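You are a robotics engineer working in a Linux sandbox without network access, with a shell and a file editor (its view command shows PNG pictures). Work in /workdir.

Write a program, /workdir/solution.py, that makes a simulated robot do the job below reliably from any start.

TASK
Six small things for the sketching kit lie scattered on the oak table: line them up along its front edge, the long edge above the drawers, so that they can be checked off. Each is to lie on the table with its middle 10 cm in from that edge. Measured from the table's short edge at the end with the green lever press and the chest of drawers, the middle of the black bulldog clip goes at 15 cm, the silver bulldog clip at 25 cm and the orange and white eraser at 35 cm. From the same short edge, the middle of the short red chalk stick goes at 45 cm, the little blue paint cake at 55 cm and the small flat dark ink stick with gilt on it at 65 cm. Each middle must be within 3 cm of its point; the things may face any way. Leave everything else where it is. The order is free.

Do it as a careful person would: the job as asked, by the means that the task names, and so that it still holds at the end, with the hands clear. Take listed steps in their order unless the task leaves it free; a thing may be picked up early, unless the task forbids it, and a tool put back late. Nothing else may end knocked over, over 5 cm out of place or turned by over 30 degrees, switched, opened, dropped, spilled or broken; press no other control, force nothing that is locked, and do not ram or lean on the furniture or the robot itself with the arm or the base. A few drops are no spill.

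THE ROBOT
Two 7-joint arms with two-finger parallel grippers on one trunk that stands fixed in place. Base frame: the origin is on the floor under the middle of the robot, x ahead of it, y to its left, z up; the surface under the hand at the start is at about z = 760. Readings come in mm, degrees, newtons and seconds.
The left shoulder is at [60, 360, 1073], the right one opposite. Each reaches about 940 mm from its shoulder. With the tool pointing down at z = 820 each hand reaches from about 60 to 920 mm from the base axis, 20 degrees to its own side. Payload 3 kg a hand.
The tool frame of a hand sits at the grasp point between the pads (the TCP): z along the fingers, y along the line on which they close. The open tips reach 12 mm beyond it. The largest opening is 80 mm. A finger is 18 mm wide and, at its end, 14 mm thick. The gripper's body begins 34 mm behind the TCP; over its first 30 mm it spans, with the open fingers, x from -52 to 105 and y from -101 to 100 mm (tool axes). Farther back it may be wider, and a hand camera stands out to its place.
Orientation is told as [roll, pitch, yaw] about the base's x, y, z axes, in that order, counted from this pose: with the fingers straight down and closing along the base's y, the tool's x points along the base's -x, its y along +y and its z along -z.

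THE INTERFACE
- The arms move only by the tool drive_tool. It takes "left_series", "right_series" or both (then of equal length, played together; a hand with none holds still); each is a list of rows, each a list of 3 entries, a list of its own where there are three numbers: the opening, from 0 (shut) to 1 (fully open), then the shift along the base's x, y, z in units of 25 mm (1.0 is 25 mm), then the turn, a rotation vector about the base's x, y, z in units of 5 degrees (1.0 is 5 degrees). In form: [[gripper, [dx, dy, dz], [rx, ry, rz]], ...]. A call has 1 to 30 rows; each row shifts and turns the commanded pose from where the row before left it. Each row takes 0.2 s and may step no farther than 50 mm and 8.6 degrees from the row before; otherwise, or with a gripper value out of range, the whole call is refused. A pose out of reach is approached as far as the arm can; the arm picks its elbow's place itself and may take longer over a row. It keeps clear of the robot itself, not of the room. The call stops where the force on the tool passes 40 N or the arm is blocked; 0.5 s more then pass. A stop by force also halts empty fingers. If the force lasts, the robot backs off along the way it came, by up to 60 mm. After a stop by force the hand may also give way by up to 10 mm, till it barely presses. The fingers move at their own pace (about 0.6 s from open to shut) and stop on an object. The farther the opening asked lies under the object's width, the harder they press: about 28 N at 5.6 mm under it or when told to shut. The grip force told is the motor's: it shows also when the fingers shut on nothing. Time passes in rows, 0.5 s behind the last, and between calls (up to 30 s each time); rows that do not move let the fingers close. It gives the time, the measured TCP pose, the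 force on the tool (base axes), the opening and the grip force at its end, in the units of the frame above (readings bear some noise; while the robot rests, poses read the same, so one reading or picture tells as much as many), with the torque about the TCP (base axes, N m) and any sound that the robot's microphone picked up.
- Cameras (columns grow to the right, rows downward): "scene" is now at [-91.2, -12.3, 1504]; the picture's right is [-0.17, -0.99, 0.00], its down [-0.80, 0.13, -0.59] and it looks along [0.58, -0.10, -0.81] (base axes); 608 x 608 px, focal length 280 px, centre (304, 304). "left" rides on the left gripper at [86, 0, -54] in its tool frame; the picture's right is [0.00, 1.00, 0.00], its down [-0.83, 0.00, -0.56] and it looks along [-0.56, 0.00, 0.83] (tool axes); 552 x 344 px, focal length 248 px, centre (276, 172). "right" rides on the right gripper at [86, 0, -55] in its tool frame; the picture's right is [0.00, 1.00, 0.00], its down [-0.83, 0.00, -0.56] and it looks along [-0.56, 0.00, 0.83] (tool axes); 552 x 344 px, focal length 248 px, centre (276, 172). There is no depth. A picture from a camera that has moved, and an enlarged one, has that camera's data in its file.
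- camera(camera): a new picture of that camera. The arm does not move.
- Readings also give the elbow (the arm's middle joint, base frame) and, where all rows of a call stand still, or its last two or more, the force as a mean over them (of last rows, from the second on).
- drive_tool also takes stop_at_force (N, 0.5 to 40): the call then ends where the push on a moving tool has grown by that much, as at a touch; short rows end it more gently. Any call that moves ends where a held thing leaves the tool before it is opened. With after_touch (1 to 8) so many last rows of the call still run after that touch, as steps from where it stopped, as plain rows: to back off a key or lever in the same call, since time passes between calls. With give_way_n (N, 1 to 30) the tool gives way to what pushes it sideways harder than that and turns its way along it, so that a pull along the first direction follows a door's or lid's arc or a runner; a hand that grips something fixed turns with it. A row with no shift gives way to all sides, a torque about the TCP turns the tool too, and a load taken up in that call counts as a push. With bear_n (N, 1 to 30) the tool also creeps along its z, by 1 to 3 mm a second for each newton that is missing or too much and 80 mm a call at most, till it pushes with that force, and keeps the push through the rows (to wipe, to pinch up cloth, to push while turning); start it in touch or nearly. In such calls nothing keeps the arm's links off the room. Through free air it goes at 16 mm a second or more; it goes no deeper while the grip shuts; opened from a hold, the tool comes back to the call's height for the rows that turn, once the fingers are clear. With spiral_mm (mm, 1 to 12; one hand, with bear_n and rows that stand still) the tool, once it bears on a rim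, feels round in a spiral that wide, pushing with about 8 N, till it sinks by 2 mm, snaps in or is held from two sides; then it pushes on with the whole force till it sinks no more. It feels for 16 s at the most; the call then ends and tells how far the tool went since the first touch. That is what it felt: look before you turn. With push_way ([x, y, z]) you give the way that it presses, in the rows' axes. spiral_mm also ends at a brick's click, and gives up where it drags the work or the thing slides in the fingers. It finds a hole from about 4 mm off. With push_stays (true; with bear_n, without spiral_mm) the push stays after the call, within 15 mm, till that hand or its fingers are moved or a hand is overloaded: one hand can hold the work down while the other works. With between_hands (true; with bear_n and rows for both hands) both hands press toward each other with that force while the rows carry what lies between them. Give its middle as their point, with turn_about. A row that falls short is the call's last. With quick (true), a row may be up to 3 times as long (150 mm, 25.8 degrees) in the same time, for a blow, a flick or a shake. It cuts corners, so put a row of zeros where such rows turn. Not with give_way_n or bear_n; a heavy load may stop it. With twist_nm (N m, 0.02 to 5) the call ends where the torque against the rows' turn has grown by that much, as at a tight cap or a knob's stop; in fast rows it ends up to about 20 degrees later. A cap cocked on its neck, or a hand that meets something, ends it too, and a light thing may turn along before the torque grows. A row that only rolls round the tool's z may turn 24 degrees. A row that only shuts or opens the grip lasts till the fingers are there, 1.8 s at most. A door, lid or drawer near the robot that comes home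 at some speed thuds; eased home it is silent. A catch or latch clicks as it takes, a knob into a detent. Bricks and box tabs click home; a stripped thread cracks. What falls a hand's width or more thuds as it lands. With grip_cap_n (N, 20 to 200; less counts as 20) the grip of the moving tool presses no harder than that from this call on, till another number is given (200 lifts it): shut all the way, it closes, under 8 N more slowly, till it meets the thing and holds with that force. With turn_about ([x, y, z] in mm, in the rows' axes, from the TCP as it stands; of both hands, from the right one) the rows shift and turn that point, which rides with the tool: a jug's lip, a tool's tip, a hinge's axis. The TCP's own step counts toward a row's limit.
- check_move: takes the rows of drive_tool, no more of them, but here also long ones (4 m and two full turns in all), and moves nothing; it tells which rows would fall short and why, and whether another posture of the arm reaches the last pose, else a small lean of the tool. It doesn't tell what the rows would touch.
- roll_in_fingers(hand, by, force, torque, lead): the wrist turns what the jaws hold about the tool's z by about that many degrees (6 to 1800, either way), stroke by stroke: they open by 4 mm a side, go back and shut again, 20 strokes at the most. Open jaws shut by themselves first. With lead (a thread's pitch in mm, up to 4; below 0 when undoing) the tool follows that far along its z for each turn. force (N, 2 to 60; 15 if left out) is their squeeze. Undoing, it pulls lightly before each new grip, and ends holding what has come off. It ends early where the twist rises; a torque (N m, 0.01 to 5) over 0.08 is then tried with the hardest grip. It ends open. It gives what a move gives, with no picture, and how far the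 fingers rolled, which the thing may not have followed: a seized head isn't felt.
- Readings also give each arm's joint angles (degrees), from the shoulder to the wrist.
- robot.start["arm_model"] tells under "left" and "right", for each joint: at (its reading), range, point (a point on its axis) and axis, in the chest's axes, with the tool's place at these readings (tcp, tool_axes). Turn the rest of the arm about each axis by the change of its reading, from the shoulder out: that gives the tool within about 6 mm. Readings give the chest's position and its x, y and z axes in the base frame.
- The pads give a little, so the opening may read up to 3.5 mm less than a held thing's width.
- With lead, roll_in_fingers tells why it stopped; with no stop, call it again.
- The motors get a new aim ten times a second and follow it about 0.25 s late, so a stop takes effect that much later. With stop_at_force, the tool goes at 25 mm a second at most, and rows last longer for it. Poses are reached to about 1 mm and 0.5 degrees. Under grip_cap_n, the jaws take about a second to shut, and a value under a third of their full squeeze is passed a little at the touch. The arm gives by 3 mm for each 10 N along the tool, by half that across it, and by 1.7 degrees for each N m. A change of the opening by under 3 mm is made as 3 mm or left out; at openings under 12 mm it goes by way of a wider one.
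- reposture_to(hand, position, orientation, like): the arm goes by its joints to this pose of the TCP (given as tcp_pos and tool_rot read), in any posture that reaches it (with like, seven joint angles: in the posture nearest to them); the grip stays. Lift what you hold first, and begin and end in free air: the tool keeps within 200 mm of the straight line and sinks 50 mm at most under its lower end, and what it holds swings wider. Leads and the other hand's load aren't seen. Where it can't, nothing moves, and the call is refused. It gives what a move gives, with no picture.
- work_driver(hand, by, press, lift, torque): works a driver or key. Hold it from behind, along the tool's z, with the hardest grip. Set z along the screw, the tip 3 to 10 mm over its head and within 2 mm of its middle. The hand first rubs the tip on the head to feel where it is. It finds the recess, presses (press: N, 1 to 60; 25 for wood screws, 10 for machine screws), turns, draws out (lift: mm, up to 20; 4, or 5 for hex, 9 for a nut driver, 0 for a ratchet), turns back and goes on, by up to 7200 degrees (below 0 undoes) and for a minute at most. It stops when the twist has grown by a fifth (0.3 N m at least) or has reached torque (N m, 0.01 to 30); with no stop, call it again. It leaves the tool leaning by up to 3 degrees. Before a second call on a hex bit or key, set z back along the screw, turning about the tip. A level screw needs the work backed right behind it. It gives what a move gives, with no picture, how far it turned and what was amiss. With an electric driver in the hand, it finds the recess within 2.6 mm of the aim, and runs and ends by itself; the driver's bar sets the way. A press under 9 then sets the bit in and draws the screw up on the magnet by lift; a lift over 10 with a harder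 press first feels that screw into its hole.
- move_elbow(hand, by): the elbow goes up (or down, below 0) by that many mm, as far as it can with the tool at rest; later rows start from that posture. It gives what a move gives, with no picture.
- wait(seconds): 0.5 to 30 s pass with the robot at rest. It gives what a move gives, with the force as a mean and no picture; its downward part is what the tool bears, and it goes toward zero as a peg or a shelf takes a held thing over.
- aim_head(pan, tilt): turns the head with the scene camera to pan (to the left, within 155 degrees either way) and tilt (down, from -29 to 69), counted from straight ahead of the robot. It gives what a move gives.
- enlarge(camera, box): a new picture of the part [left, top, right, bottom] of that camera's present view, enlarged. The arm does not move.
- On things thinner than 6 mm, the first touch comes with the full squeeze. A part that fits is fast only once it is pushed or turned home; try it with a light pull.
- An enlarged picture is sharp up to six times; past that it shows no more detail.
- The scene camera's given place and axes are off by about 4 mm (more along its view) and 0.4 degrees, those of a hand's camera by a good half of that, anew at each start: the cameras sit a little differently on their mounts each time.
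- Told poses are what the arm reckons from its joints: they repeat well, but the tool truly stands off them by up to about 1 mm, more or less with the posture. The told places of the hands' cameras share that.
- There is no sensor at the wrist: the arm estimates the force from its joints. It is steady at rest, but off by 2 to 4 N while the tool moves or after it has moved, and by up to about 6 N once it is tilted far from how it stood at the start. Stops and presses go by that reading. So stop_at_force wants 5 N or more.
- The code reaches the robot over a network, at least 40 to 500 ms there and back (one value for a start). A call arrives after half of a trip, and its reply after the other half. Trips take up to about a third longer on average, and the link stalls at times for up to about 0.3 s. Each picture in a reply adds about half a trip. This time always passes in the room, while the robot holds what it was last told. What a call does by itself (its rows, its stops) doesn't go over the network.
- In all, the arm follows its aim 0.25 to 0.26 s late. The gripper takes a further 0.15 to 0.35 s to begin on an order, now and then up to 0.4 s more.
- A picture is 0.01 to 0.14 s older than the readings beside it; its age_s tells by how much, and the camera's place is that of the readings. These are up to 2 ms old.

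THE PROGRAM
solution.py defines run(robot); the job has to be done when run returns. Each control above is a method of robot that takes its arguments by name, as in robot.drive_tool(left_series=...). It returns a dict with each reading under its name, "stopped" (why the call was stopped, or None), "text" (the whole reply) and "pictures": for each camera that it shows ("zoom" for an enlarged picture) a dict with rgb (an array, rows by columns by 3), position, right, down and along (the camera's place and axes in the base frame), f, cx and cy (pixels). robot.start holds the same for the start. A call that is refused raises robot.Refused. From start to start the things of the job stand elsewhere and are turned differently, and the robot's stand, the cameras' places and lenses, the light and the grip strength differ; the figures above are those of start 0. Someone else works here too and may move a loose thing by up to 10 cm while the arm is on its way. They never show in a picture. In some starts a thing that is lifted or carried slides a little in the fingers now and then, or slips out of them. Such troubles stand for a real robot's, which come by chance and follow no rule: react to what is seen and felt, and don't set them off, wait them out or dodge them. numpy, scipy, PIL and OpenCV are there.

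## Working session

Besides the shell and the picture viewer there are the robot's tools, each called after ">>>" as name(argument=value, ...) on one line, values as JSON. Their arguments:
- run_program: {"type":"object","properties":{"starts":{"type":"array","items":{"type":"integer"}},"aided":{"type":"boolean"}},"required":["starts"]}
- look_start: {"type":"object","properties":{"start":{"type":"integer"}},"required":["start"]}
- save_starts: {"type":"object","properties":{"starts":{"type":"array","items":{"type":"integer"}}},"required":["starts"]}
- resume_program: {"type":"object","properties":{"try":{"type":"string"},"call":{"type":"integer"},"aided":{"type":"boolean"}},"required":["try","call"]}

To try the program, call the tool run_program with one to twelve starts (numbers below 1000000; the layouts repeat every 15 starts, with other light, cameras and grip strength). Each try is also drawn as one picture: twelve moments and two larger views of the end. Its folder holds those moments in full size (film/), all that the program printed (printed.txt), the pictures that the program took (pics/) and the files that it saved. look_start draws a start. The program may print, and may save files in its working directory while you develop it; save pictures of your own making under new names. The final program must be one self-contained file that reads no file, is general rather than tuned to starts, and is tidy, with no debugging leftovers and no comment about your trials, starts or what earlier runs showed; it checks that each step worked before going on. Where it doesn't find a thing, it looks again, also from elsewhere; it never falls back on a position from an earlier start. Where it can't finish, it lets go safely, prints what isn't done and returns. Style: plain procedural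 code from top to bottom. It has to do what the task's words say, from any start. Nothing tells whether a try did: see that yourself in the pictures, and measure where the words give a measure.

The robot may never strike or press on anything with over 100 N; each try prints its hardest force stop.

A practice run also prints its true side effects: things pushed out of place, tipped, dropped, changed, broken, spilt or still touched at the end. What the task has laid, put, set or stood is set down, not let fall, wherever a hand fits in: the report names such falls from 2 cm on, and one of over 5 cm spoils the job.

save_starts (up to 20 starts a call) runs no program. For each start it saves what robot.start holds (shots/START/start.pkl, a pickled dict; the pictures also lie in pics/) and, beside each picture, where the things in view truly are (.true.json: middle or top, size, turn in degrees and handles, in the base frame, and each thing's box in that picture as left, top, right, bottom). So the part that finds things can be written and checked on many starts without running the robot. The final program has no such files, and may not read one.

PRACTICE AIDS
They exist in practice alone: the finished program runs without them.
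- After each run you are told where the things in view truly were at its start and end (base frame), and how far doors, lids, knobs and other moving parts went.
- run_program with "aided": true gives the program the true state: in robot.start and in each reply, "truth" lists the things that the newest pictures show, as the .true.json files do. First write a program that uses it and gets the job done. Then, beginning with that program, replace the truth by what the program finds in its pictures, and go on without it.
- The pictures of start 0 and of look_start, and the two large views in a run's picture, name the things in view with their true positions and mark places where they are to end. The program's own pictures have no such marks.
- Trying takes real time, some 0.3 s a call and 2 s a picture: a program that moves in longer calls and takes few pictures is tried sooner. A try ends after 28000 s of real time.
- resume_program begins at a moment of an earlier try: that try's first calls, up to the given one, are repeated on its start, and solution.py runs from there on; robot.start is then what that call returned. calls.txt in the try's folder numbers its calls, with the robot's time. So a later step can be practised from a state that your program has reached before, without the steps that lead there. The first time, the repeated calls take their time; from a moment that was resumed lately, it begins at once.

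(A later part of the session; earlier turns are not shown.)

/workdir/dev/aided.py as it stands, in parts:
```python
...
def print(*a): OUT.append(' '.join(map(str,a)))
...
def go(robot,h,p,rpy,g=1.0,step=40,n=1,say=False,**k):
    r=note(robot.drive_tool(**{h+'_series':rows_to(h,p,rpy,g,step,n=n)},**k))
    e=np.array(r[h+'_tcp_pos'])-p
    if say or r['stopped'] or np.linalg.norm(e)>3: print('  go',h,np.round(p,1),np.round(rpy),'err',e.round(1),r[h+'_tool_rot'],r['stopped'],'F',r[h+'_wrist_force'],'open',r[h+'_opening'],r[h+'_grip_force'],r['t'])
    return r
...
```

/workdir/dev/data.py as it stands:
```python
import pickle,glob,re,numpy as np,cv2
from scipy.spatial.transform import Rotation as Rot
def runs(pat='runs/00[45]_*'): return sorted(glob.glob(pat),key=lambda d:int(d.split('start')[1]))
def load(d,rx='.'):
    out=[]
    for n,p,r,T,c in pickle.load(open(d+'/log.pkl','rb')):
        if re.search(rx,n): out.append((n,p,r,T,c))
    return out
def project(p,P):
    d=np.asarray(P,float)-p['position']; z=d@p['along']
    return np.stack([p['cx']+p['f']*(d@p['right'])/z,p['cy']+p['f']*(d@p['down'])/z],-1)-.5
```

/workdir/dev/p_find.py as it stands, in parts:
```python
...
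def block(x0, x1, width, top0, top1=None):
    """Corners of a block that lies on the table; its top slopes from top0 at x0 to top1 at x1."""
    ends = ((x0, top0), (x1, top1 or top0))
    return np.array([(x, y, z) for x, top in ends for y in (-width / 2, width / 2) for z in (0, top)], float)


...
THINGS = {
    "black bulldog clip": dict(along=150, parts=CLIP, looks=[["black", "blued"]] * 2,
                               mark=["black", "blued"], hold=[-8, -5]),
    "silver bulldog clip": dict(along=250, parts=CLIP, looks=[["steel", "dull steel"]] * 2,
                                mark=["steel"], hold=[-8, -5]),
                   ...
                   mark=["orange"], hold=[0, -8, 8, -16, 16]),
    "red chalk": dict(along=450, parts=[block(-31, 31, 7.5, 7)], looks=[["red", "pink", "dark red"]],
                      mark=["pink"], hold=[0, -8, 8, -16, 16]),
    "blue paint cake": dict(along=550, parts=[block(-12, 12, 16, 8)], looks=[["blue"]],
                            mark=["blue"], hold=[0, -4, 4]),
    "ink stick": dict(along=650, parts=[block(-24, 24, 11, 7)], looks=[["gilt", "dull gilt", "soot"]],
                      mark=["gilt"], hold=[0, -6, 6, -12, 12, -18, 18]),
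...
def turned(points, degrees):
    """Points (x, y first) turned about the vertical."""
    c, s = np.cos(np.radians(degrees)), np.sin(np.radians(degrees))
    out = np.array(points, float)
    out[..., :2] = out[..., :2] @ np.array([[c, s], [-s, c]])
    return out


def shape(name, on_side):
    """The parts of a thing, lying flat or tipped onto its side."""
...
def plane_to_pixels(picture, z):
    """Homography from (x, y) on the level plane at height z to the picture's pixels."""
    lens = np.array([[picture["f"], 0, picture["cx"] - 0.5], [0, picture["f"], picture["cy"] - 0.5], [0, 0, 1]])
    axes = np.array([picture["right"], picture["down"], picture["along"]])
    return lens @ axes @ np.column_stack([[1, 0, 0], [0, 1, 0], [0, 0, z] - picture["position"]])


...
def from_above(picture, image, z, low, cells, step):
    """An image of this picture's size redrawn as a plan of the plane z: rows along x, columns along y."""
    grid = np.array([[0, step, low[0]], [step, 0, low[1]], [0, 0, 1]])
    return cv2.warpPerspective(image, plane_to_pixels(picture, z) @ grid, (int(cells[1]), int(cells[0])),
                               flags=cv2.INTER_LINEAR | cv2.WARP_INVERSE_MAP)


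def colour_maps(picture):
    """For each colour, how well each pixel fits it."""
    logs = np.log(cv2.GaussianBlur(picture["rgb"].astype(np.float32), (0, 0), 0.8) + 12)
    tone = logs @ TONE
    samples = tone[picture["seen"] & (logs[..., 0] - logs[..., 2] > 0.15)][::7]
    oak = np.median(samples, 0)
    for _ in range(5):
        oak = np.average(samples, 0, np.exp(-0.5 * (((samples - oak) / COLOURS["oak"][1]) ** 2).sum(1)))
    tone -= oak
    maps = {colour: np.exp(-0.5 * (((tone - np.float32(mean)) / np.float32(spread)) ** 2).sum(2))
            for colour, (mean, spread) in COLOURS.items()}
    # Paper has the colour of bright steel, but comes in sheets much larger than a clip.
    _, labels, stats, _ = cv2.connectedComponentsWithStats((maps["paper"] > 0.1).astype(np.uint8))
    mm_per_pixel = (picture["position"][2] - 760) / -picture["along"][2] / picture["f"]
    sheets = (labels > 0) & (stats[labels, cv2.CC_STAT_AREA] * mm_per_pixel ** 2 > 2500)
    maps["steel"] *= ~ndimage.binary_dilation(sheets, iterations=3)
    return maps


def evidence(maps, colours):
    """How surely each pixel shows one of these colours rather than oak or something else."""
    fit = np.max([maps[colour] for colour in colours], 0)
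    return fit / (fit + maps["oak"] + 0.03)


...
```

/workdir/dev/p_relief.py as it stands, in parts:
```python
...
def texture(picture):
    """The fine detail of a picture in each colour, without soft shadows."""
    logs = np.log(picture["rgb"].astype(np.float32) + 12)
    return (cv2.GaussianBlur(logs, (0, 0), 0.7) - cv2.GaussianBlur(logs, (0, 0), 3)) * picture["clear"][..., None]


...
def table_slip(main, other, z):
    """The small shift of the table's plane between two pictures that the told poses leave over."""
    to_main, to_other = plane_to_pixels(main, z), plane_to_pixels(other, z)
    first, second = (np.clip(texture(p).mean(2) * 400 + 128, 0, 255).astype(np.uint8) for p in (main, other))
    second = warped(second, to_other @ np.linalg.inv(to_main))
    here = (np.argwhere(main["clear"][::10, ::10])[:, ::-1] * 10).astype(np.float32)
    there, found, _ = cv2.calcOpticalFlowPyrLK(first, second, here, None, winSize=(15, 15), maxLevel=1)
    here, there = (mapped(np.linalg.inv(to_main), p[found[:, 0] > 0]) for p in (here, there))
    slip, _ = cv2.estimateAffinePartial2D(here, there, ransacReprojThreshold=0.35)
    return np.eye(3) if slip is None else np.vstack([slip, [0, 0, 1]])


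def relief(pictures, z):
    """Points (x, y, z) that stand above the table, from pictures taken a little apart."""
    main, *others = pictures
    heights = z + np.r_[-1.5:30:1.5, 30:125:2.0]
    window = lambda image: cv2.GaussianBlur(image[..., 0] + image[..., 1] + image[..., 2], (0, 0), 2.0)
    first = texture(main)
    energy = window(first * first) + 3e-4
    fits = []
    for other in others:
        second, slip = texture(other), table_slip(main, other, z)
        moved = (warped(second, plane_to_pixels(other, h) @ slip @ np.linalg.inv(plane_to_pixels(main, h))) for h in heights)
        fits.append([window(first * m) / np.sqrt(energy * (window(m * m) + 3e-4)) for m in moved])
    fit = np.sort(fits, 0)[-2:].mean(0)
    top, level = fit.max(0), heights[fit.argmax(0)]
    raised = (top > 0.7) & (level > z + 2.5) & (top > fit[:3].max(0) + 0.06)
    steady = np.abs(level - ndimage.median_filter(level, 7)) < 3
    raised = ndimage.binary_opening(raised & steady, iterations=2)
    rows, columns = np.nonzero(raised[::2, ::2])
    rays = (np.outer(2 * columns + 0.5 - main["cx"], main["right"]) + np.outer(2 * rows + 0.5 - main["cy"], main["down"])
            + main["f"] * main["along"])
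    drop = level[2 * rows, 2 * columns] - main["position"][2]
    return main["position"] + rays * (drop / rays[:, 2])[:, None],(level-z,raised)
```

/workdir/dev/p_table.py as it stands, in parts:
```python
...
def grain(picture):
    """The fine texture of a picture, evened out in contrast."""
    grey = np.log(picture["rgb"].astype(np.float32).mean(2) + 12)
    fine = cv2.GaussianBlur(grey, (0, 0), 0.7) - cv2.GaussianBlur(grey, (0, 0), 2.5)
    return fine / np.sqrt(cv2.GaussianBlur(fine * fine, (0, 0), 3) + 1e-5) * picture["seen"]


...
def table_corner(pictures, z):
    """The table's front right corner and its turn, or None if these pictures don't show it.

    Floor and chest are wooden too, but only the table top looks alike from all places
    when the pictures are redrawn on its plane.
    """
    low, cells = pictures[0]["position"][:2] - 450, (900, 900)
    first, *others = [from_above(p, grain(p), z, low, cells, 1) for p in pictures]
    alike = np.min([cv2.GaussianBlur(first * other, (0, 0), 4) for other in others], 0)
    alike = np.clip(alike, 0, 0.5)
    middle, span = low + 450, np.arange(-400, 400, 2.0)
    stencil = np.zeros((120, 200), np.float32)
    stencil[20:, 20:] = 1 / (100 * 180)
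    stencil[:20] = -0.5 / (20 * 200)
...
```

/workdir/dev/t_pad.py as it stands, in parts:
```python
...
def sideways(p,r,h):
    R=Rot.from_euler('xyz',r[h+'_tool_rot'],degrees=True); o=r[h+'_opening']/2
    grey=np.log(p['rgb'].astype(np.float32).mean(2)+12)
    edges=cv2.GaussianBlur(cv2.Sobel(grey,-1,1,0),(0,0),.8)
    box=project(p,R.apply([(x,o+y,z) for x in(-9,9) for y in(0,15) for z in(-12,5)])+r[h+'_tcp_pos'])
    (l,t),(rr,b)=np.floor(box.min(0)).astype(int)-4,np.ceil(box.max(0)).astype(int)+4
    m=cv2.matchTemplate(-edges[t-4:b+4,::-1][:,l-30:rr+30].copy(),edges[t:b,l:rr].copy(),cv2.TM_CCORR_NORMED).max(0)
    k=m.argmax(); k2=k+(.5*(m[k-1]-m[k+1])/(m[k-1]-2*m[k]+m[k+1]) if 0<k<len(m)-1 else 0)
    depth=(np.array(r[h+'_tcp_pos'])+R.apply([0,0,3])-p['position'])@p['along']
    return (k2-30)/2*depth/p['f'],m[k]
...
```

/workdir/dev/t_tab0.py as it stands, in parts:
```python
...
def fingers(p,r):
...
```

>>> run_program(starts=[0], aided=true)

```text
start 0: the program ran to its end; ended at 2 s after 5 calls; force stops 0; side effects: none; picture: runs/006_start0/film.png
truly, at the start (base frame, mm): bulldog clip middle [527.0, -161.0, 765.0], turned -137.0 degrees; oak table front strip top [525.0, 400.0, 760.0], turned -90.0 degrees; bulldog clip middle [607.0, -361.0, 765.0], turned -133.0 degrees; eraser middle [562.0, 102.0, 766.0], turned -90.0 degrees; red chalk middle [595.0, 118.0, 764.0], turned -90.0 degrees; cobalt blue cake middle [619.0, 257.0, 764.0], turned -47.0 degrees; gilt ink stick middle [884.0, 274.0, 764.0], turned -90.0 degrees; embosser lever middle [767.0, -260.0, 969.0], turned to -0.0 degrees (shut 0.0, open 50.0); bulldog clip jaw middle [530.0, -159.0, 771.0], turned to -0.0 degrees (shut 0.0, open 32.0);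 quill pen middle [734.0, 389.0, 763.0], turned -91.0 degrees; brown pencil stub middle [746.0, 383.0, 762.0], turned -92.0 degrees; bulldog clip jaw middle [609.0, -358.0, 771.0], turned to -0.0 degrees (shut 0.0, open 32.0); fine red brush middle [759.0, 389.0, 761.0], turned -91.0 degrees; dip pen middle [775.0, 378.0, 764.0], turned -90.0 degrees; slant palette middle [826.0, 383.0, 772.0], turned -90.0 degrees; gamboge lump middle [836.0, 370.0, 776.0], turned -90.0 degrees
truly, at the end (base frame, mm): bulldog clip middle [527.0, -161.0, 765.0], turned -137.0 degrees; oak table front strip top [525.0, 400.0, 760.0], turned -90.0 degrees; bulldog clip middle [607.0, -361.0, 765.0], turned -133.0 degrees; eraser middle [562.0, 102.0, 766.0], turned -90.0 degrees; red chalk middle [595.0, 118.0, 764.0], turned -90.0 degrees; cobalt blue cake middle [619.0, 257.0, 764.0], turned -47.0 degrees; gilt ink stick middle [884.0, 274.0, 764.0], turned -90.0 degrees; embosser lever middle [767.0, -260.0, 969.0], turned to -0.0 degrees (shut 0.0, open 50.0); bulldog clip jaw middle [530.0, -159.0, 771.0], turned to -0.0 degrees (shut 0.0, open 32.0); quill pen middle [734.0, 389.0, 763.0], turned -91.0 degrees; brown pencil stub middle [746.0, 383.0, 762.0], turned -92.0 degrees; bulldog clip jaw middle [609.0, -358.0, 771.0], turned to -0.0 degrees (shut 0.0, open 32.0); fine red brush middle [759.0, 389.0, 761.0], turned -91.0 degrees; dip pen middle [775.0, 378.0, 764.0], turned -90.0 degrees; slant palette middle [826.0, 383.0, 772.0], turned -90.0 degrees; gamboge lump middle [836.0, 370.0, 776.0], turned -90.0 degrees
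truly, parts that move: embosser lever turns from 0 (shut) to 50 (open) degrees: -0 at the start, -0 to -0 on the way, -0 at the end; bulldog clip jaw turns from 0 (shut) to 32 (open) degrees: -0 at the start, -0 to -0 on the way, -0 at the end; bulldog clip jaw turns from 0 (shut) to 32 (open) degrees: -0 at the start, -0 to -0 on the way, -0 at the end
ctures': {}}
{'stopped': None, 'text': 'every row is in reach', 'every row is in reach': '', 'truth': [{'name': 'bulldog clip', 'centre': [527.0, -161.0, 765.0], 'size': [44.0, 32.0, 10.0], 'yaw': -137.0, 'tilt': 0, 'foot_top_z': [760.0, 770.0]}, {'name': 'oak table front strip', 'top': [525.0, 400.0, 760.0], 'size': [1520.0, 230.0], 'yaw': -90.0}, {'name': 'bulldog clip', 'centre': [607.0, -361.0, 765.0], 'size': [44.0, 32.0, 10.0], 'yaw': -133.0, 'tilt': 0, 'foot_top_z': [760.0, 770.0]}, {'name': 'eraser', 'centre': [562.0, 102.0, 766.0], 'size': [62.0, 22.0, 12.0], 'yaw': -90.0, 'tilt': 0, 'foot_top_z': [760.0, 772.0]}, {'name': 'red chalk', 'centre': [595.0, 118.0, 764.0], 'size': [62.0, 8.0, 8.0], 'yaw': -90.0, 'tilt': 0, 'foot_top_z': [760.0, 767.0]}, {'name': 'cobalt blue cake', 'centre': [619.0, 257.0, 764.0], 'size': [24.0, 16.0, 8.0], 'yaw': -47.0, 'tilt': 0, 'foot_top_z': [760.0, 768.0]}, {'name': 'gilt ink stick', 'centre': [884.0, 274.0, 764.0], 'size': [11.0, 48.0, 7.0], 'yaw': -90.0, 'tilt': 0, 'foot_top_z': [760.0, 767.0]}, {'name': 'embosser lever', 'centre': [767.0, -260.0, 969.0], 'handles': [[745.0, -260.0, 995.0]], 'moves': 'turns', 'axis': [0.0, -1.0, 0.0], 'pivot': [852.0, -260.0, 884.0], 'now': -0.0, 'shut_open': [0.0, 50.0]}, {'name': 'bulldog clip jaw', 'centre': [530.0, -159.0, 771.0], 'moves': 'turns', 'axis': [0.68, -0.74, 0.0], 'pivot': [529.0, -160.0, 766.0], 'now': -0.0, 'shut_open': [0.0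, 32.0]}, {'name': 'quill pen', 'centre': [734.0, 389.0, 763.0], 'size': [110.0, 7.0, 6.0], 'yaw': -91.0, 'tilt': 0, 'foot_top_z': [760.0, 766.0]}, {'name': 'brown pencil stub', 'centre': [746.0, 383.0, 762.0], 'size': [74.0, 4.0, 4.0], 'yaw': -92.0, 'tilt': 0, 'foot_top_z': [760.0, 764.0]}, {'name': 'bulldog clip jaw', 'centre': [609.0, -358.0, 771.0], 'moves': 'turns', 'axis': [0.73, -0.69, 0.0], 'pivot': [608.0, -359.0, 766.0], 'now': -0.0, 'shut_open': [0.0, 32.0]}, {'name': 'fine red brush', 'centre': [759.0, 389.0, 761.0], 'size': [147.0, 3.0, 3.0], 'yaw': -91.0, 'tilt': 0, 'foot_top_z': [760.0, 763.0]}, {'name': 'dip pen', 'centre': [775.0, 378.0, 764.0], 'size': [191.0, 8.0, 7.0], 'yaw': -90.0, 'tilt': 0, 'foot_top_z': [760.0, 767.0]}, {'name': 'slant palette', 'centre': [826.0, 383.0, 772.0], 'size': [113.0, 51.0, 13.0], 'yaw': -90.0, 'tilt': 0, 'foot_top_z': [766.0, 778.0]}, {'name': 'gamboge lump', 'centre': [836.0, 370.0, 776.0], 'size': [14.0, 16.0, 10.0], 'yaw': -90.0, 'tilt': 0, 'foot_top_z': [770.0, 781.0]}], 'pictures': {}}
```

```bash
cd /workdir && sed "s/'truth': .*'pictures'/'pictures'/" runs/006_start0/printed.txt | cut -c1-900
```

```text
{'stopped': None, 'text': 'every row is in reach', 'every row is in reach': '', 'pictures': {}}
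{'stopped': None, 'text': 'left hand would fall short: row 1 (row 1: the arm is stretched; short by 33.0 mm and 0.0 degrees; no clear posture reaches the last pose from here; it does with the tool turned by [0.0, -30.0, 0.0] degrees about the base axes)', 'left hand would fall short': 'row 1 (row 1: the arm is stretched; short by 33.0 mm and 0.0 degrees; no clear posture reaches the last pose from here; it does with the tool turned by [0.0, -30.0, 0.0] degrees about the base axes)', 'pictures': {}}
{'stopped': None, 'text': 'left hand would fall short: row 1 (row 1: the arm is stretched; short by 190.0 mm and 0.0 degrees; no clear posture reaches the last pose from here)', 'left hand would fall short': 'row 1 (row 1: the arm is stretched; short by 190.0 mm and 0.0 degrees; no clear posture reaches the last pose from here)', 'pictures': {}}
{'stopped': None, 'text': 'every row is in reach', 'every row is in reach': '', 'pictures': {}}
{'stopped': None, 'text': 'every row is in reach', 'every row is in reach': '', 'pictures': {}}
```

```bash
cd /workdir && cat > dev/full.py <<'E'
"""Lines up six small things along the front edge of the oak table.

The table's corner is found with a hand camera and its height by touch. Each thing is then
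found by its colours and outline, taken where the fingers have most room, carried low,
set down on its point and checked from above.

Lengths are in mm and angles in degrees. Places are in the robot's base frame, or are given as
(inward, along): in from the table's front edge and along it from the short edge on the right.
"""
import itertools

import cv2
import numpy as np
from scipy import ndimage
from scipy.spatial.transform import Rotation


def block(x0, x1, width, top0, top1=None):
    """Corners of a block that lies on the table; its top slopes from top0 at x0 to top1 at x1."""
    ends = ((x0, top0), (x1, top1 or top0))
    return np.array([(x, y, z) for x, top in ends for y in (-width / 2, width / 2) for z in (0, top)], float)


CLIP = [block(-22, 0, 32, 2, 12), block(0, 22, 20, 12, 22)]

# along: its point's distance from the short edge. parts: convex pieces of its shape, long side along x.
# looks: the colours of each part. mark: the colours that give it away. sure: the match that leaves no doubt.
# holds: where along x the fingers may take it, best first. flat: it may be taken by its ends, and slid.
THINGS = {
    "black bulldog clip": dict(along=150, parts=CLIP, looks=[["black", "blued"]] * 2, mark=["black", "blued"],
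                               sure=0.6, holds=[-8, -5], flat=False),
    "silver bulldog clip": dict(along=250, parts=CLIP, looks=[["steel", "dull steel"]] * 2, mark=["steel"],
                                sure=0.66, holds=[-8, -5], flat=False),
    "eraser": dict(along=350, parts=[block(-31, 8, 22, 12), block(8, 31, 21, 12)], looks=[["orange"], ["white"]],
                   mark=["orange"], sure=0.5, holds=[0, -8, 8, -16, 16], flat=True),
    "red chalk": dict(along=450, parts=[block(-31, 31, 7.5, 7)], looks=[["red", "pink", "dark red"]], mark=["pink"],
                      sure=0.58, holds=[0, -8, 8, -16, 16], flat=True),
    "blue paint cake": dict(along=550, parts=[block(-12, 12, 16, 8)], looks=[["blue"]], mark=["blue"],
                            sure=0.57, holds=[0, -4, 4], flat=True),
    "ink stick": dict(along=650, parts=[block(-24, 24, 11, 7)], looks=[["gilt", "dull gilt", "soot"]], mark=["gilt"],
                      sure=0.47, holds=[0, -6, 6, -11, 11, -16, 16], flat=True),
}

# Log RGB to brightness, redness and yellowness, sheared so that shade on the oak changes only the brightness.
TONE = np.array([[0.333, 1.04, 0.133], [0.333, -0.96, 1.133], [0.333, 0.04, -0.867]], np.float32)

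# Mean and spread of each colour's tone, counted from that of the oak in the same picture.
COLOURS = {
    "oak": ((-0.1, 0.0, 0.0), (0.4, 0.038, 0.07)),
    "paper": ((0.58, -0.16, -0.08), (0.12, 0.04, 0.06)),
    "black": ((-1.8, -0.32, -1.0), (0.4, 0.17, 0.38)),
    "blued": ((-0.8, -0.37, -0.9), (0.35, 0.08, 0.2)),
    "steel": ((0.2, -0.19, -0.19), (0.33, 0.045, 0.09)),
    "dull steel": ((-0.45, -0.23, -0.36), (0.33, 0.05, 0.1)),
    "orange": ((-0.25, 0.33, 0.8), (0.33, 0.08, 0.3)),
    "white": ((0.45, -0.17, -0.12), (0.3, 0.05, 0.1)),
    "red": ((-0.42, 0.42, -0.18), (0.25, 0.12, 0.1)),
    "pink": ((0.12, 0.09, -0.21), (0.25, 0.09, 0.06)),
    "dark red": ((-0.55, 0.22, -0.4), (0.45, 0.14, 0.15)),
    "blue": ((-0.37, -0.83, -1.13), (0.33, 0.28, 0.24)),
    "gilt": ((-0.1, -0.06, 0.19), (0.2, 0.03, 0.08)),
    "dull gilt": ((-0.38, -0.125, -0.12), (0.22, 0.035, 0.2)),
    "soot": ((-1.1, -0.19, -0.45), (0.42, 0.09, 0.45)),
}

SIDE = {"left": 1, "right": -1}
ROUGH_TABLE_Z = 760.0
INWARD = 100        # of the row, from the front edge
CLOSE_ENOUGH = 10   # from a thing's middle to its point
OPEN = 80.0
TIP = 12.3          # from the TCP to the fingertips
LOOK_HEIGHT = 150   # of the TCP over the table, for a close look
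HIGH = 340          # of the TCP over the table, clear of all that stands on it
LIFT = 28           # a thing is carried just over its neighbours
ENOUGH_ROOM = 2     # between the hand and its surroundings
MOST_TRIES = 9      # for each thing
STILL = [[0, 0, 0], [0, 0, 0]]
UP = np.array([0.0, 0.0, 1.0])


# ---------------------------------------------------------------- geometry

def turned(points, degrees):
    """Points (x, y first) turned about the vertical."""
    c, s = np.cos(np.radians(degrees)), np.sin(np.radians(degrees))
    out = np.array(points, float)
    out[..., :2] = out[..., :2] @ np.array([[c, s], [-s, c]])
    return out


def distance(a, b):
    return float(np.linalg.norm(np.subtract(a, b)))


def attitude(lean, yaw):
    """The hand pointing down, turned by yaw; with a lean below 0 its body is behind its fingers."""
    return Rotation.from_euler("xyz", [0, lean, yaw], degrees=True)


def sheet(x0, x1, y0, y1, z, step):
    """Points spread over a level rectangle."""
    xs, ys = (np.linspace(a, b, int(abs(b - a) / step) + 2) for a, b in ((x0, x1), (y0, y1)))
    return np.array(list(itertools.product(xs, ys, [z])))


def to_base(job, inward, along):
    return job["corner"] + turned([inward, along], job["yaw"])


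def to_table(job, places):
    return turned(places - job["corner"], -job["yaw"])


def goal(job, name):
    return to_base(job, INWARD, THINGS[name]["along"])


def size(name):
    """Length, width and height of a thing."""
    return np.ptp(np.vstack(THINGS[name]["parts"]), axis=0)


def footprint(job, name):
    """Points spread over the piece of table that a thing covers."""
    thing, (length, width, _) = job["things"][name], size(name)
    return turned(sheet(-length / 2, length / 2, -width / 2, width / 2, 0, 2)[:, :2], thing["yaw"]) + thing["at"]


def plane_to_pixels(picture, z):
    """Homography from (x, y) on the level plane at height z to the picture's pixels."""
    lens = np.array([[picture["f"], 0, picture["cx"] - 0.5], [0, picture["f"], picture["cy"] - 0.5], [0, 0, 1]])
    axes = np.array([picture["right"], picture["down"], picture["along"]])
    return lens @ axes @ np.column_stack([[1, 0, 0], [0, 1, 0], z * UP - picture["position"]])


def mapped(homography, points):
    out = np.asarray(points, float) @ homography[:, :2].T + homography[:, 2]
    return out[..., :2] / out[..., 2:]


def pixels(picture, points):
    """Where points in space appear in a picture."""
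    return np.array([mapped(plane_to_pixels(picture, point[2]), point[:2]) for point in points])


def silhouette(picture, points):
    """The pixels that a convex body with these corners covers."""
    hull = cv2.convexHull(np.round(pixels(picture, points)).astype(np.int32))
    return cv2.fillConvexPoly(np.zeros(picture["rgb"].shape[:2], np.uint8), hull, 1) > 0


def warped(image, homography, shape):
    return cv2.warpPerspective(image, homography, (int(shape[1]), int(shape[0])),
                               flags=cv2.INTER_LINEAR | cv2.WARP_INVERSE_MAP)


def from_above(picture, image, z, low, cells, step):
    """An image of this picture's size redrawn as a plan of the plane z: rows along x, columns along y."""
    grid = np.array([[0, step, low[0]], [step, 0, low[1]], [0, 0, 1]])
    return warped(image, plane_to_pixels(picture, z) @ grid, (cells, cells))


# ---------------------------------------------------------------- moving the hands

def pose(job, hand):
    now = job["now"]
    return np.array(now[hand + "_tcp_pos"], float), Rotation.from_euler("xyz", now[hand + "_tool_rot"], degrees=True)


def rows_to(job, hand, place, turn, opening, step=40):
    """Rows that take a hand straight to a pose."""
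    here, facing = pose(job, hand)
    shift, spin = place - here, (turn * facing.inv()).as_rotvec(degrees=True)
    count = int(np.clip(np.ceil(max(np.linalg.norm(shift) / step, np.linalg.norm(spin) / 7)), 1, 29))
    return [[opening / OPEN, (shift / count / 25).tolist(), (spin / count / 5).tolist()]] * count


def drive(job, hand, rows, **options):
    job["now"] = job["robot"].drive_tool(**{hand + "_series": rows}, **options)


def move(job, hand, place, turn, opening=OPEN, step=40, **options):
    """Moves a hand straight to a pose, and tells whether it got there."""
    drive(job, hand, rows_to(job, hand, place, turn, opening, step) + [[opening / OPEN, *STILL]], **options)
    return distance(pose(job, hand)[0], place) < 4


def in_reach(job, hand, place, turn):
    reply = job["robot"].check_move(**{hand + "_series": rows_to(job, hand, place, turn, OPEN)})
    return "fall short" not in reply["text"]


def rise(job, hand, height, opening):
    """Takes a hand straight up, if it is lower than that over the table."""
    place, turn = pose(job, hand)
    if place[2] < job["z"] + height - 5:
        move(job, hand, np.array([*place[:2], job["z"] + height]), turn, opening, step=20)


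def park(job, hand):
    """Takes a hand up, back and out to its own side."""
    place = np.array([380, 430 * SIDE[hand], job["z"] + 320])
    if distance(pose(job, hand)[0], place) > 10:
        rise(job, hand, 70, float(np.clip(job["now"][hand + "_opening"], 0, OPEN)))
        move(job, hand, place, attitude(0, 0))


def choose_hand(job, y):
    """The hand for work at this y; the other one is put out of its way."""
    hand, other = ("left", "right") if y > -30 else ("right", "left")
    park(job, other)
    return hand


def move_over(job, hand, spot, height, lean=0):
    """Brings the open hand over a spot, or as near as it reaches with ease."""
    shoulder = np.array([60, 360 * SIDE[hand]])
    spot = shoulder + (spot - shoulder) * min(1, 760 / distance(spot, shoulder))
    move(job, hand, np.array([*spot, job["z"] + height]), attitude(lean, 0))


# ---------------------------------------------------------------- pictures

def log_grey(picture):
    return np.log(picture["rgb"].astype(np.float32).mean(2) + 12)


def prepare(job, camera, picture):
    """Corrects a picture's viewpoint, and marks its pixels that are clear of the fingers and on the table."""
    picture = dict(picture, clear=np.ones(picture["rgb"].shape[:2], bool))
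    if camera in SIDE:
        picture["position"] = picture["position"] + job["aside"][camera] * picture["right"]
        place, turn = pose(job, camera)
        half = job["now"][camera + "_opening"] / 2
        pad = list(itertools.product((-11, 11), (-2, 17), (-14, 7)))
        shank = [(x, y + out, z) for x in (-13, 13) for y in (4, 17) for out, z in ((0, 5), (12, 25), (12, 40))]
        for side, corners in itertools.product((-1, 1), (pad, shank)):
            corners = (np.array(corners) + [0, half, 0]) * [1, side, 1]
            picture["clear"] &= ~silhouette(picture, place + turn.apply(corners))
    if "corner" in job:
        grid = np.indices(picture["clear"].shape)[::-1].transpose(1, 2, 0)
        places = to_table(job, mapped(np.linalg.inv(plane_to_pixels(picture, job["z"])), grid))
        picture["seen"] = picture["clear"] & np.all((places > -10) & (places < [630, 1000]), axis=2)
    return picture


def look(job, camera):
    return prepare(job, camera, job["robot"].camera(camera=camera)["pictures"][camera])


def look_closer(job, camera, picture, spot, times):
    """An enlarged picture of a spot on the table that the camera's present picture shows."""
    whole = np.array(picture["rgb"].shape[1::-1])
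    part = whole // times
    start = np.clip(mapped(plane_to_pixels(picture, job["z"]), spot) - part / 2, 0, whole - part).astype(int)
    reply = job["robot"].enlarge(camera=camera, box=[*start.tolist(), *(start + part).tolist()])
    return prepare(job, camera, reply["pictures"]["zoom"])


def centre_camera(job, hand):
    """Measures how far a hand's camera sits to one side: the two open fingers mirror each other."""
    picture, (place, turn) = look(job, hand), pose(job, hand)
    edges = cv2.GaussianBlur(cv2.Sobel(log_grey(picture), -1, 1, 0), (0, 0), 0.8)
    half = job["now"][hand + "_opening"] / 2
    pad = pixels(picture, place + turn.apply(list(itertools.product((-9, 9), (half, half + 15), (-12, 5)))))
    (left, top), (right, bottom) = pad.min(0).astype(int) - 4, pad.max(0).astype(int) + 5
    mirrored = -edges[top - 4:bottom + 4, ::-1][:, left - 30:right + 30]
    match = cv2.matchTemplate(mirrored, edges[top:bottom, left:right].copy(), cv2.TM_CCORR_NORMED).max(0)
    if match.max() > 0.35:
        depth = (place - picture["position"]) @ picture["along"]
        job["aside"][hand] = (match.argmax() - 30) / 2 * depth / picture["f"]


# ---------------------------------------------------------------- the table

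def grain(picture):
    """The fine texture of a picture, evened out in contrast."""
    grey = log_grey(picture)
    fine = cv2.GaussianBlur(grey, (0, 0), 0.7) - cv2.GaussianBlur(grey, (0, 0), 2.5)
    return fine / np.sqrt(cv2.GaussianBlur(fine * fine, (0, 0), 3) + 1e-5) * picture["clear"]


def sampled(plan, origin, yaw, rows, columns):
    """Values of a plan on a grid that starts at origin and is turned by yaw."""
    grid = turned(np.stack(np.meshgrid(rows, columns, indexing="ij"), -1), yaw) + origin
    return ndimage.map_coordinates(plan, grid.transpose(2, 0, 1), order=1)


def table_corner(pictures, z):
    """The table's front right corner and its turn, or None if these pictures don't show it.

    Floor and chest are wooden too, but only the table top looks alike from all places
    once the pictures are redrawn on its plane.
    """
    low = pictures[0]["position"][:2] - 450
    first, *others = [from_above(p, grain(p), z, low, 900, 1) for p in pictures]
    alike = np.min([cv2.GaussianBlur(first * other, (0, 0), 4) for other in others], 0).clip(0, 0.5)
    front, side = np.zeros((2, 110, 190), np.float32)
    front[:20, 20:], front[20:40, 20:] = -1 / (20 * 170), 1 / (20 * 170)
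    side[20:, :20], side[20:, 20:40] = -1 / (90 * 20), 1 / (90 * 20)
    span, fits = np.arange(-400, 400, 2.0), []
    for yaw in range(-15, 16):
        plan = sampled(alike, 450, yaw, span, span)
        contrast = [cv2.matchTemplate(plan, edge, cv2.TM_CCORR).clip(0) for edge in (front, side)]
        score = np.sqrt(contrast[0] * contrast[1])
        at = np.unravel_index(score.argmax(), score.shape)
        fits.append((score[at], yaw, *(450 + turned(span[np.array(at) + 20], yaw))))
    score, rough_yaw, *corner = max(fits)
    if score < 0.22:
        return None

    # The steps in brightness at the two edges place the corner more exactly.
    plan = np.mean([from_above(p, log_grey(p), z, low, 900, 1) for p in pictures], 0)
    near, fits = np.arange(-12, 22.0), []
    for yaw in rough_yaw + np.arange(-2.6, 2.7, 0.2):
        front = np.abs(np.diff(sampled(plan, corner, yaw, near, np.arange(20, 400.0)), axis=0).mean(1))
        side = np.abs(np.diff(sampled(plan, corner, yaw, np.arange(20, 200.0), near), axis=1)).mean(0)
        fits.append((front.max() + side.max() / 2, yaw, near[front.argmax()] + 0.5, near[side.argmax()] + 0.5))
    _, yaw, *shift = max(fits)
    return low + corner + turned(shift, yaw), yaw


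def find_table(job):
    """Looks for the table's corner with the right hand, from one place after another."""
    for spot in np.array([(440, -300), (400, -450), (500, -180)]):
        pictures = []
        for shift in ((0, 0), (0, 40), (40, 0)):
            move_over(job, "right", spot + shift, HIGH, lean=20)
            pictures.append(look(job, "right"))
        found = table_corner(pictures, job["z"])
        if found:
            job["corner"], job["yaw"] = found
            return True
    return False


def feel_table(job):
    """Finds the table's height by a light touch on a bare spot at its edge."""
    known = [thing["at"] for thing in job["things"].values() if thing["at"] is not None]
    spots = [to_base(job, 25, along) for along in range(100, 350, 50)]
    spot = max(spots, key=lambda s: min([120] + [distance(s, at) for at in known]))
    hand = choose_hand(job, spot[1])
    tips_down = np.array([*spot, job["z"] + TIP])
    move(job, hand, tips_down + 50 * UP, attitude(0, 0), 20)
    if move(job, hand, tips_down + 9 * UP, attitude(0, 0), 20, step=5, stop_at_force=7):
        move(job, hand, tips_down - 12 * UP, attitude(0, 0), 20, step=0.75, stop_at_force=5)
    if job["now"]["stopped"] and job["now"][hand + "_wrist_force"][2] > -3:
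        job["z"] = pose(job, hand)[0][2] - TIP
    rise(job, hand, 70, 20)


# ---------------------------------------------------------------- finding the things

def colour_maps(picture, z):
    """For each colour, how well each pixel fits it."""
    logs = np.log(cv2.GaussianBlur(picture["rgb"].astype(np.float32), (0, 0), 0.8) + 12)
    tone = logs @ TONE
    warm = picture["seen"] & (logs[..., 0] - logs[..., 2] > 0.15)
    samples = (tone[warm] if warm.sum() > 1000 else tone.reshape(-1, 3))[::7]
    oak = np.median(samples, 0)
    for _ in range(5):
        oak = np.average(samples, 0, np.exp(-0.5 * (((samples - oak) / COLOURS["oak"][1]) ** 2).sum(1)) + 1e-9)
    tone -= oak
    maps = {colour: np.exp(-0.5 * (((tone - np.float32(mean)) / np.float32(spread)) ** 2).sum(2))
            for colour, (mean, spread) in COLOURS.items()}
    # Paper has the colour of bright steel, but comes in sheets much larger than a clip.
    _, labels, stats, _ = cv2.connectedComponentsWithStats((maps["paper"] > 0.1).astype(np.uint8))
    mm_per_pixel = (picture["position"][2] - z) / -picture["along"][2] / picture["f"]
    sheets = (labels > 0) & (stats[labels, cv2.CC_STAT_AREA] * mm_per_pixel ** 2 > 2500)
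    maps["steel"] *= ~ndimage.binary_dilation(sheets, iterations=3)
    return maps


def evidence(picture, colours, z):
    """How surely each pixel shows one of these colours rather than oak or something else."""
    if "colours" not in picture:
        picture["colours"] = colour_maps(picture, z)
    fit = np.max([picture["colours"][colour] for colour in colours], 0)
    return fit / (fit + picture["colours"]["oak"] + 0.03)


def fit_outline(picture, signs, parts, z, middle, yaws, reach, step):
    """The best match of a shape's outline within reach of middle: (score, x, y, yaw)."""
    half = int((np.abs(np.vstack(parts)).max() + 22) / step)
    margin = half + int(reach / step)
    low = middle - margin * step
    plans = [from_above(picture, sign, z, low, 2 * margin + 1, step) for sign in signs]
    eye = picture["position"] - [*middle, z]
    band = cv2.getStructuringElement(cv2.MORPH_ELLIPSE, (2 * int(4 / step) + 1,) * 2)
    best = (-1.0, *middle, 0.0)
    for yaw in yaws:
        masks = []
        for part in parts:
            corners = turned(part, yaw)
            shadow = eye[:2] + (corners[:, :2] - eye[:2]) * (eye[2] / (eye[2] - corners[:, 2:]))
            hull = cv2.convexHull(np.round((shadow[:, ::-1] / step + half) * 16).astype(np.int32))
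            masks.append(cv2.fillConvexPoly(np.zeros((2 * half + 1,) * 2, np.float32), hull, 1, shift=4))
        whole = np.max(masks, 0)
        rings = [cv2.dilate(mask, band) * (1 - whole) for mask in masks]
        area, around = np.sum(masks) + 1, np.sum(rings) + 1
        score = sum(cv2.matchTemplate(plan, mask / area - ring / around, cv2.TM_CCORR)
                    for plan, mask, ring in zip(plans, masks, rings))
        at = np.unravel_index(score.argmax(), score.shape)
        best = max(best, (float(score[at]), *(low + (np.array(at) + half) * step), yaw))
    return best


def sightings(picture, name, z, near, within):
    """What looks like a thing in a picture, within some distance of a spot; the best match first."""
    parts = THINGS[name]["parts"]
    signs = [(evidence(picture, colours, z) - 0.4) * picture["seen"] for colours in THINGS[name]["looks"]]
    low = near - within - 40
    marked = from_above(picture, evidence(picture, THINGS[name]["mark"], z) * picture["seen"], z + 6, low, within + 40, 2)
    blobs = cv2.GaussianBlur(marked, (0, 0), 3) - cv2.GaussianBlur(marked, (0, 0), 12)
    peaks = np.argwhere((blobs == ndimage.maximum_filter(blobs, 15)) & (blobs > 0.04))
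    found = []
    for peak in sorted(peaks, key=lambda p: -blobs[tuple(p)])[:10]:
        score, *at, yaw = fit_outline(picture, signs, parts, z, low + 2.0 * peak, range(0, 360, 10), 28, 1.5)
        if score > 0.25 and np.abs(at - near).max() < within:
            score, *at, yaw = fit_outline(picture, signs, parts, z, np.array(at), yaw + np.arange(-9, 10, 1.5), 4, 0.5)
            spine = at + turned(np.outer(np.linspace(-0.45, 0.45, 40), [size(name)[0], 0]), yaw)
            share = ndimage.map_coordinates(marked, ((spine - low) / 2).T, order=1).mean()
            found.append(dict(score=score * min(1, share / 0.2), at=np.array(at), yaw=yaw))
    return sorted(found, key=lambda sighting: -sighting["score"])


def spot_thing(job, picture, name, near, within):
    """Notes where a thing lies, if the picture shows it plainly near that spot."""
    thing, found = job["things"][name], sightings(picture, name, job["z"], near, within)
    if not found or found[0]["score"] < thing["sure"]:
        return False
    thing.update(at=found[0]["at"], yaw=found[0]["yaw"], lost=False)
    return True


def look_down(job, hand, spot):
    """Takes a close look at a spot, and notes the things around it. Gives the picture and their names."""
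    move_over(job, hand, spot - [50, 0], LOOK_HEIGHT)
    picture = look(job, hand)
    around = [name for name, thing in job["things"].items() if not thing["lost"] and distance(thing["at"], spot) < 190]
    return picture, [name for name in around if spot_thing(job, picture, name, job["things"][name]["at"], 110)]


def wide_views(job, camera):
    """Enlarged pictures of the table with their middles, from the head or from a hand high over it."""
    if camera == "scene":
        for hand in SIDE:
            park(job, hand)
        job["now"] = job["robot"].aim_head(pan=0, tilt=48)
        spots, times = [to_base(job, 230, along) for along in (150, 450, 750)], 4
    else:
        along = 620 if camera == "left" else 200
        park(job, "right" if camera == "left" else "left")
        move_over(job, camera, to_base(job, 100, along), HIGH)
        spots, times = [to_base(job, u, along + v) for u in (130, 400) for v in (-130, 130)], 2
    picture = look(job, camera)
    return [(look_closer(job, camera, picture, spot, times), spot) for spot in spots]


def candidates(job, views, name):
    """The few best distinct sightings of a thing in these views."""
    found = [s for picture, spot in views for s in sightings(picture, name, job["z"], spot, 350) if s["score"] > 0.3]
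    distinct = []
    for sighting in sorted(found, key=lambda s: -s["score"]):
        if all(distance(sighting["at"], other["at"]) > 30 for other in distinct):
            distinct.append(sighting)
    return distinct[:3]


def survey(job):
    """Takes a first look at all the things with the head camera."""
    views = wide_views(job, "scene")
    for name, thing in job["things"].items():
        found = candidates(job, views, name)
        if found and found[0]["score"] > thing["sure"]:
            thing.update(at=found[0]["at"], yaw=found[0]["yaw"], lost=False)


def search(job, name):
    """Looks all over the table for a lost thing, and checks each likeness from straight above."""
    for camera in ("scene", "left", "right"):
        for sighting in candidates(job, wide_views(job, camera), name):
            hand = choose_hand(job, sighting["at"][1])
            park(job, hand)
            move_over(job, hand, sighting["at"] - [60, 0], HIGH)
            picture = look_closer(job, hand, look(job, hand), sighting["at"], 2)
            found = spot_thing(job, picture, name, sighting["at"], 40)
            park(job, hand)
            if found:
                return True
    # A thing that has tipped over matches its outline less well, so ask for less where it was last seen.
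    thing = job["things"][name]
    thing.update(sure=max(0.8 * thing["sure"], 0.35), lost=thing["at"] is None)
    return not thing["lost"]


def check_row(job):
    """Looks at the whole row from close by. A thing that isn't where it was last seen counts as lost."""
    for along in (250, 550):
        spot = to_base(job, INWARD + 30, along)
        _, seen = look_down(job, choose_hand(job, spot[1]), spot)
        for name, thing in job["things"].items():
            if name not in seen and not thing["lost"] and distance(thing["at"], spot) < 130:
                thing["lost"] = True


# ---------------------------------------------------------------- the room around a thing

def texture(picture):
    """The fine detail of a picture in each colour, without soft shadows."""
    logs = np.log(picture["rgb"].astype(np.float32) + 12)
    return (cv2.GaussianBlur(logs, (0, 0), 0.7) - cv2.GaussianBlur(logs, (0, 0), 3)) * picture["clear"][..., None]


def table_slip(main, other, z):
    """The small shift of the table's plane between two pictures that the told poses leave over."""
    to_plane = np.linalg.inv(plane_to_pixels(main, z))
    first, second = (np.clip(texture(p).mean(2) * 400 + 128, 0, 255).astype(np.uint8) for p in (main, other))
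    second = warped(second, plane_to_pixels(other, z) @ to_plane, first.shape)
    here = (np.argwhere(main["clear"][::10, ::10])[:, ::-1] * 10).astype(np.float32)
    there, found, _ = cv2.calcOpticalFlowPyrLK(first, second, here, None, winSize=(15, 15), maxLevel=1)
    here, there = (mapped(to_plane, points[found[:, 0] > 0]) for points in (here, there))
    slip = cv2.estimateAffinePartial2D(here, there, ransacReprojThreshold=0.35)[0] if len(here) > 50 else None
    return np.eye(3) if slip is None else np.vstack([slip, [0, 0, 1]])


def pixel_heights(main, others, z):
    """How far over the table each pixel of the main picture lies (0 where unsure), from views beside it."""
    def window(image):
        return cv2.GaussianBlur(image[..., 0] + image[..., 1] + image[..., 2], (0, 0), 2.0)

    heights = np.r_[-1.5:30:1.5, 30:125:2.0]
    first = texture(main)
    energy = window(first * first) + 3e-4
    fit = np.zeros((len(heights), *energy.shape), np.float32)
    for other in others:
        second, slip = texture(other), table_slip(main, other, z)
        for level, height in zip(fit, z + heights):
            warp = plane_to_pixels(other, height) @ slip @ np.linalg.inv(plane_to_pixels(main, height))
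            moved = warped(second, warp, energy.shape)
            level += window(first * moved) / np.sqrt(energy * (window(moved * moved) + 3e-4)) / len(others)
    best, height = fit.max(0), heights[fit.argmax(0)]
    raised = (best > 0.7) & (height > 2.5) & (best > fit[:3].max(0) + 0.06)
    steady = np.abs(height - ndimage.median_filter(height, 7)) < 3
    return height * ndimage.binary_opening(raised & steady, iterations=2)


def map_room(job, name, main, others):
    """The level distance to the nearest obstacle around a thing, below 0 inside one.

    The map has a layer for every 2 mm of height, and cells of 1 mm with the thing at (200, 200).
    """
    thing, z = job["things"][name], job["z"]
    heights = pixel_heights(main, others, z)
    # What is too low to show its height still shows by its colour.
    colours = main["colours"]
    strange = ndimage.binary_opening(np.maximum(colours["oak"], colours["paper"]) < 1e-3, iterations=2)
    heights[strange & (heights == 0)] = 2.5
    itself = silhouette(main, turned(np.vstack(THINGS[name]["parts"]), thing["yaw"]) + [*thing["at"], z])
    heights[(ndimage.distance_transform_edt(~itself) < 8) | ~main["clear"]] = 0

    rows, columns = np.nonzero(heights)
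    tops = heights[rows, columns]
    behind = mapped(np.linalg.inv(plane_to_pixels(main, z)), np.column_stack([columns, rows]))
    eye = main["position"]
    places = behind + (eye[:2] - behind) * (tops / (eye[2] - z))[:, None]
    on_table = np.all(to_table(job, places) > 0, axis=1)
    places, tops = places[on_table], tops[on_table]
    for other in THINGS:
        if other != name and not job["things"][other]["lost"]:
            covered = footprint(job, other)
            places, tops = np.vstack([places, covered]), np.r_[tops, [size(other)[2]] * len(covered)]

    relief = np.zeros((400, 400), np.float32)
    cells = np.round(places - thing["at"] + 200).astype(int)
    inside = np.all((cells >= 0) & (cells < 400), axis=1)
    np.maximum.at(relief, tuple(cells[inside].T), tops[inside])
    relief = cv2.morphologyEx(relief, cv2.MORPH_CLOSE, np.ones((5, 5), np.uint8))
    layers = []
    for height in range(0, 130, 2):
        free = (relief <= max(height - 3, 0)).astype(np.uint8)
        outside, within = (cv2.distanceTransform(mask, cv2.DIST_L2, 5).clip(0, 30) for mask in (free, 1 - free))
        layers.append(outside - within)
    return np.array(layers)


def least_room(job, name, room, points):
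    """The least distance from any of these points to an obstacle."""
    offsets = points - [*job["things"][name]["at"], job["z"]]
    cells = np.round(np.column_stack([offsets[:, 2] / 2, offsets[:, :2] + 200])).astype(int)
    return float(room[tuple(np.clip(cells, 0, np.array(room.shape) - 1).T)].min())


def underside(width, opening):
    """Points on the underside of the upright hand, from its TCP, with the space that the fingers close over."""
    half = opening / 2
    finger = np.vstack([sheet(-9, 9, width / 2, half + 14.5, -TIP, 2), sheet(-11, 11, half, half + 20, 5, 4),
                        sheet(-12, 12, half, half + 27, 15, 4)])
    body = [sheet(-30, 30, -104, 104, 32, 6), sheet(28, 56, -20, 20, 46, 6), sheet(-118, -30, -25, 25, 48, 6)]
    return np.vstack([finger, finger * [1, -1, 1], *body])


def grip_pose(job, name, grip, height=1.5):
    """The hand's pose for a grip, with the lowest edge of its fingertips that high over the table."""
    thing, lean = job["things"][name], np.radians(grip["lean"])
    spot = thing["at"] + turned([grip["hold"], 0], thing["yaw"])
    heel = TIP * np.cos(lean) + 9 * abs(np.sin(lean))
    return np.array([*spot, job["z"] + height + heel]), attitude(grip["lean"], thing["yaw"] + grip["spin"])


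def possible_grips(job, hand, name, room):
    """The ways to take a thing, best first: with room all round, near its middle and with an easy wrist."""
    thing, (length, width, _) = job["things"][name], size(name)
    holds = [(hold, spin, width) for hold in THINGS[name]["holds"] for spin in (0, 180)]
    if THINGS[name]["flat"]:
        holds += [(0, spin, length) for spin in (90, 270)]
    # Deep among the other things, the hand leans back so that its body stays over the clear front.
    best_lean = -20 if to_table(job, thing["at"])[0] > 280 else 0
    grips = []
    for (hold, spin, span), lean, play in itertools.product(holds, (0, -10, -20), (12, 7)):
        yaw = (thing["yaw"] + spin + 180) % 360 - 180
        twist = abs(yaw + 20 * SIDE[hand])
        if twist > 115:
            continue
        grip = dict(hold=hold, spin=spin, lean=lean, width=span, opening=span + play)
        place, turn = grip_pose(job, name, grip)
        grip["points"] = place + turn.apply(underside(span, span + play))
        grip["room"] = least_room(job, name, room, grip["points"])
        repeats = sum(lean == old["lean"] and distance(place, old["place"]) < 7 for old in thing["blocked"])
        grip["cost"] = (0.1 * abs(hold - THINGS[name]["holds"][0]) + 0.08 * abs(lean - best_lean) + 0.01 * twist
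                        + 0.4 * (12 - play) + 1.5 * (span == length) + 3 * repeats)
        grips.append(grip)
    return sorted(grips, key=lambda grip: grip["cost"] - min(grip["room"], 7))


def way_out(job, name, room, grips):
    """The short slide over bare table that gives the fingers most room, or None if none helps."""
    covered = footprint(job, name)
    underneath = np.column_stack([covered, np.full(len(covered), job["z"])])
    place, turn = grip_pose(job, name, dict(grips[0], hold=0), size(name)[2])
    moving = np.vstack([underneath, place + turn.apply(underside(0, 0))])
    ways = []
    for heading, length in itertools.product(range(0, 360, 30), (15, 25, 40)):
        shift = turned([length, 0, 0], heading)
        path = min(least_room(job, name, room, moving + shift * part) for part in (0.25, 0.5, 0.75, 1))
        after = max(min(least_room(job, name, room, grip["points"] + shift), 12) - grip["cost"] for grip in grips[:30])
        if path > -1 and after > ENOUGH_ROOM and to_table(job, covered + shift[:2]).min() > 15:
            ways.append((after + min(path, 4) - length / 10, heading, length))
    return turned([max(ways)[2], 0, 0], max(ways)[1]) if ways else None


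# ---------------------------------------------------------------- handling a thing

def hover(job, hand, name, grip):
    """Brings the fingers just over a thing, low and from the front, and checks that it still lies there."""
    thing = job["things"][name]
    place, turn = grip_pose(job, name, grip, LIFT)
    move(job, hand, np.array([*pose(job, hand)[0][:2], job["z"] + 75]), turn, grip["opening"])
    if not move(job, hand, place, turn, grip["opening"], step=5, stop_at_force=10):
        thing["blocked"].append(dict(grip, place=grip_pose(job, name, grip)[0]))
        return False
    found = sightings(look(job, hand), name, job["z"], thing["at"], 12)
    if not found or found[0]["score"] < 0.6 * thing["sure"]:
        return False
    swing = (found[0]["yaw"] - thing["yaw"] + 90) % 180 - 90
    thing.update(at=found[0]["at"], yaw=thing["yaw"] + swing)
    return abs(swing) < 12 and move(job, hand, *grip_pose(job, name, grip, LIFT - 4), grip["opening"])


def holding(job, hand, grip):
    return 3 < job["now"][hand + "_opening"] < grip["width"] + 4


def let_go(job, hand, opening):
    drive(job, hand, [[opening / OPEN, *STILL]])
    rise(job, hand, 75, opening)


def slide(job, hand, name, grip, shift):
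    """Slides a thing over the table under the shut fingertips."""
    thing, grip = job["things"][name], dict(grip, hold=0)
    if hover(job, hand, name, grip):
        drive(job, hand, [[0, *STILL]])
        on_top, turn = grip_pose(job, name, grip, size(name)[2])
        on_top[:2] -= turn.apply([-9, 0, -TIP])[:2] if grip["lean"] else 0
        move(job, hand, on_top + 5 * UP, turn, 0, step=3, stop_at_force=6)
        if not job["now"]["stopped"]:
            move(job, hand, on_top - 5 * UP, turn, 0, step=0.75, stop_at_force=5)
        if job["now"]["stopped"] and abs(pose(job, hand)[0][2] - on_top[2]) < 3:
            drive(job, hand, [[0, *STILL]] * 2 + rows_to(job, hand, pose(job, hand)[0] + shift, turn, 0, 2.5), bear_n=5)
            thing["at"] = thing["at"] + shift[:2]
            thing["slides"] += 1
    rise(job, hand, 75, 0)


def pick_up(job, hand, name, grip):
    """Takes a thing and lifts it a little. Tells whether the fingers hold it."""
    if hover(job, hand, name, grip):
        place, turn = grip_pose(job, name, grip)
        move(job, hand, place, turn, grip["opening"], step=2, stop_at_force=6)
        if pose(job, hand)[0][2] < place[2] + 2.5:
            drive(job, hand, [[0, *STILL]], grip_cap_n=25)
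            if holding(job, hand, grip):
                job["held"] = hand
                move(job, hand, place + LIFT * UP, turn, 0, step=10)
                return True
        job["things"][name]["blocked"].append(dict(grip, place=place))
    let_go(job, hand, grip["opening"])
    return False


def blockers(job, name, spot):
    """The other things that leave no room to set this one down at a spot."""
    def in_the_way(other):
        return np.all(np.abs(turned(footprint(job, other) - spot, -job["yaw"])) < [42, 56], axis=1).any()

    return [other for other in THINGS if other != name and not job["things"][other]["lost"] and in_the_way(other)]


def waiting_spot(job, name):
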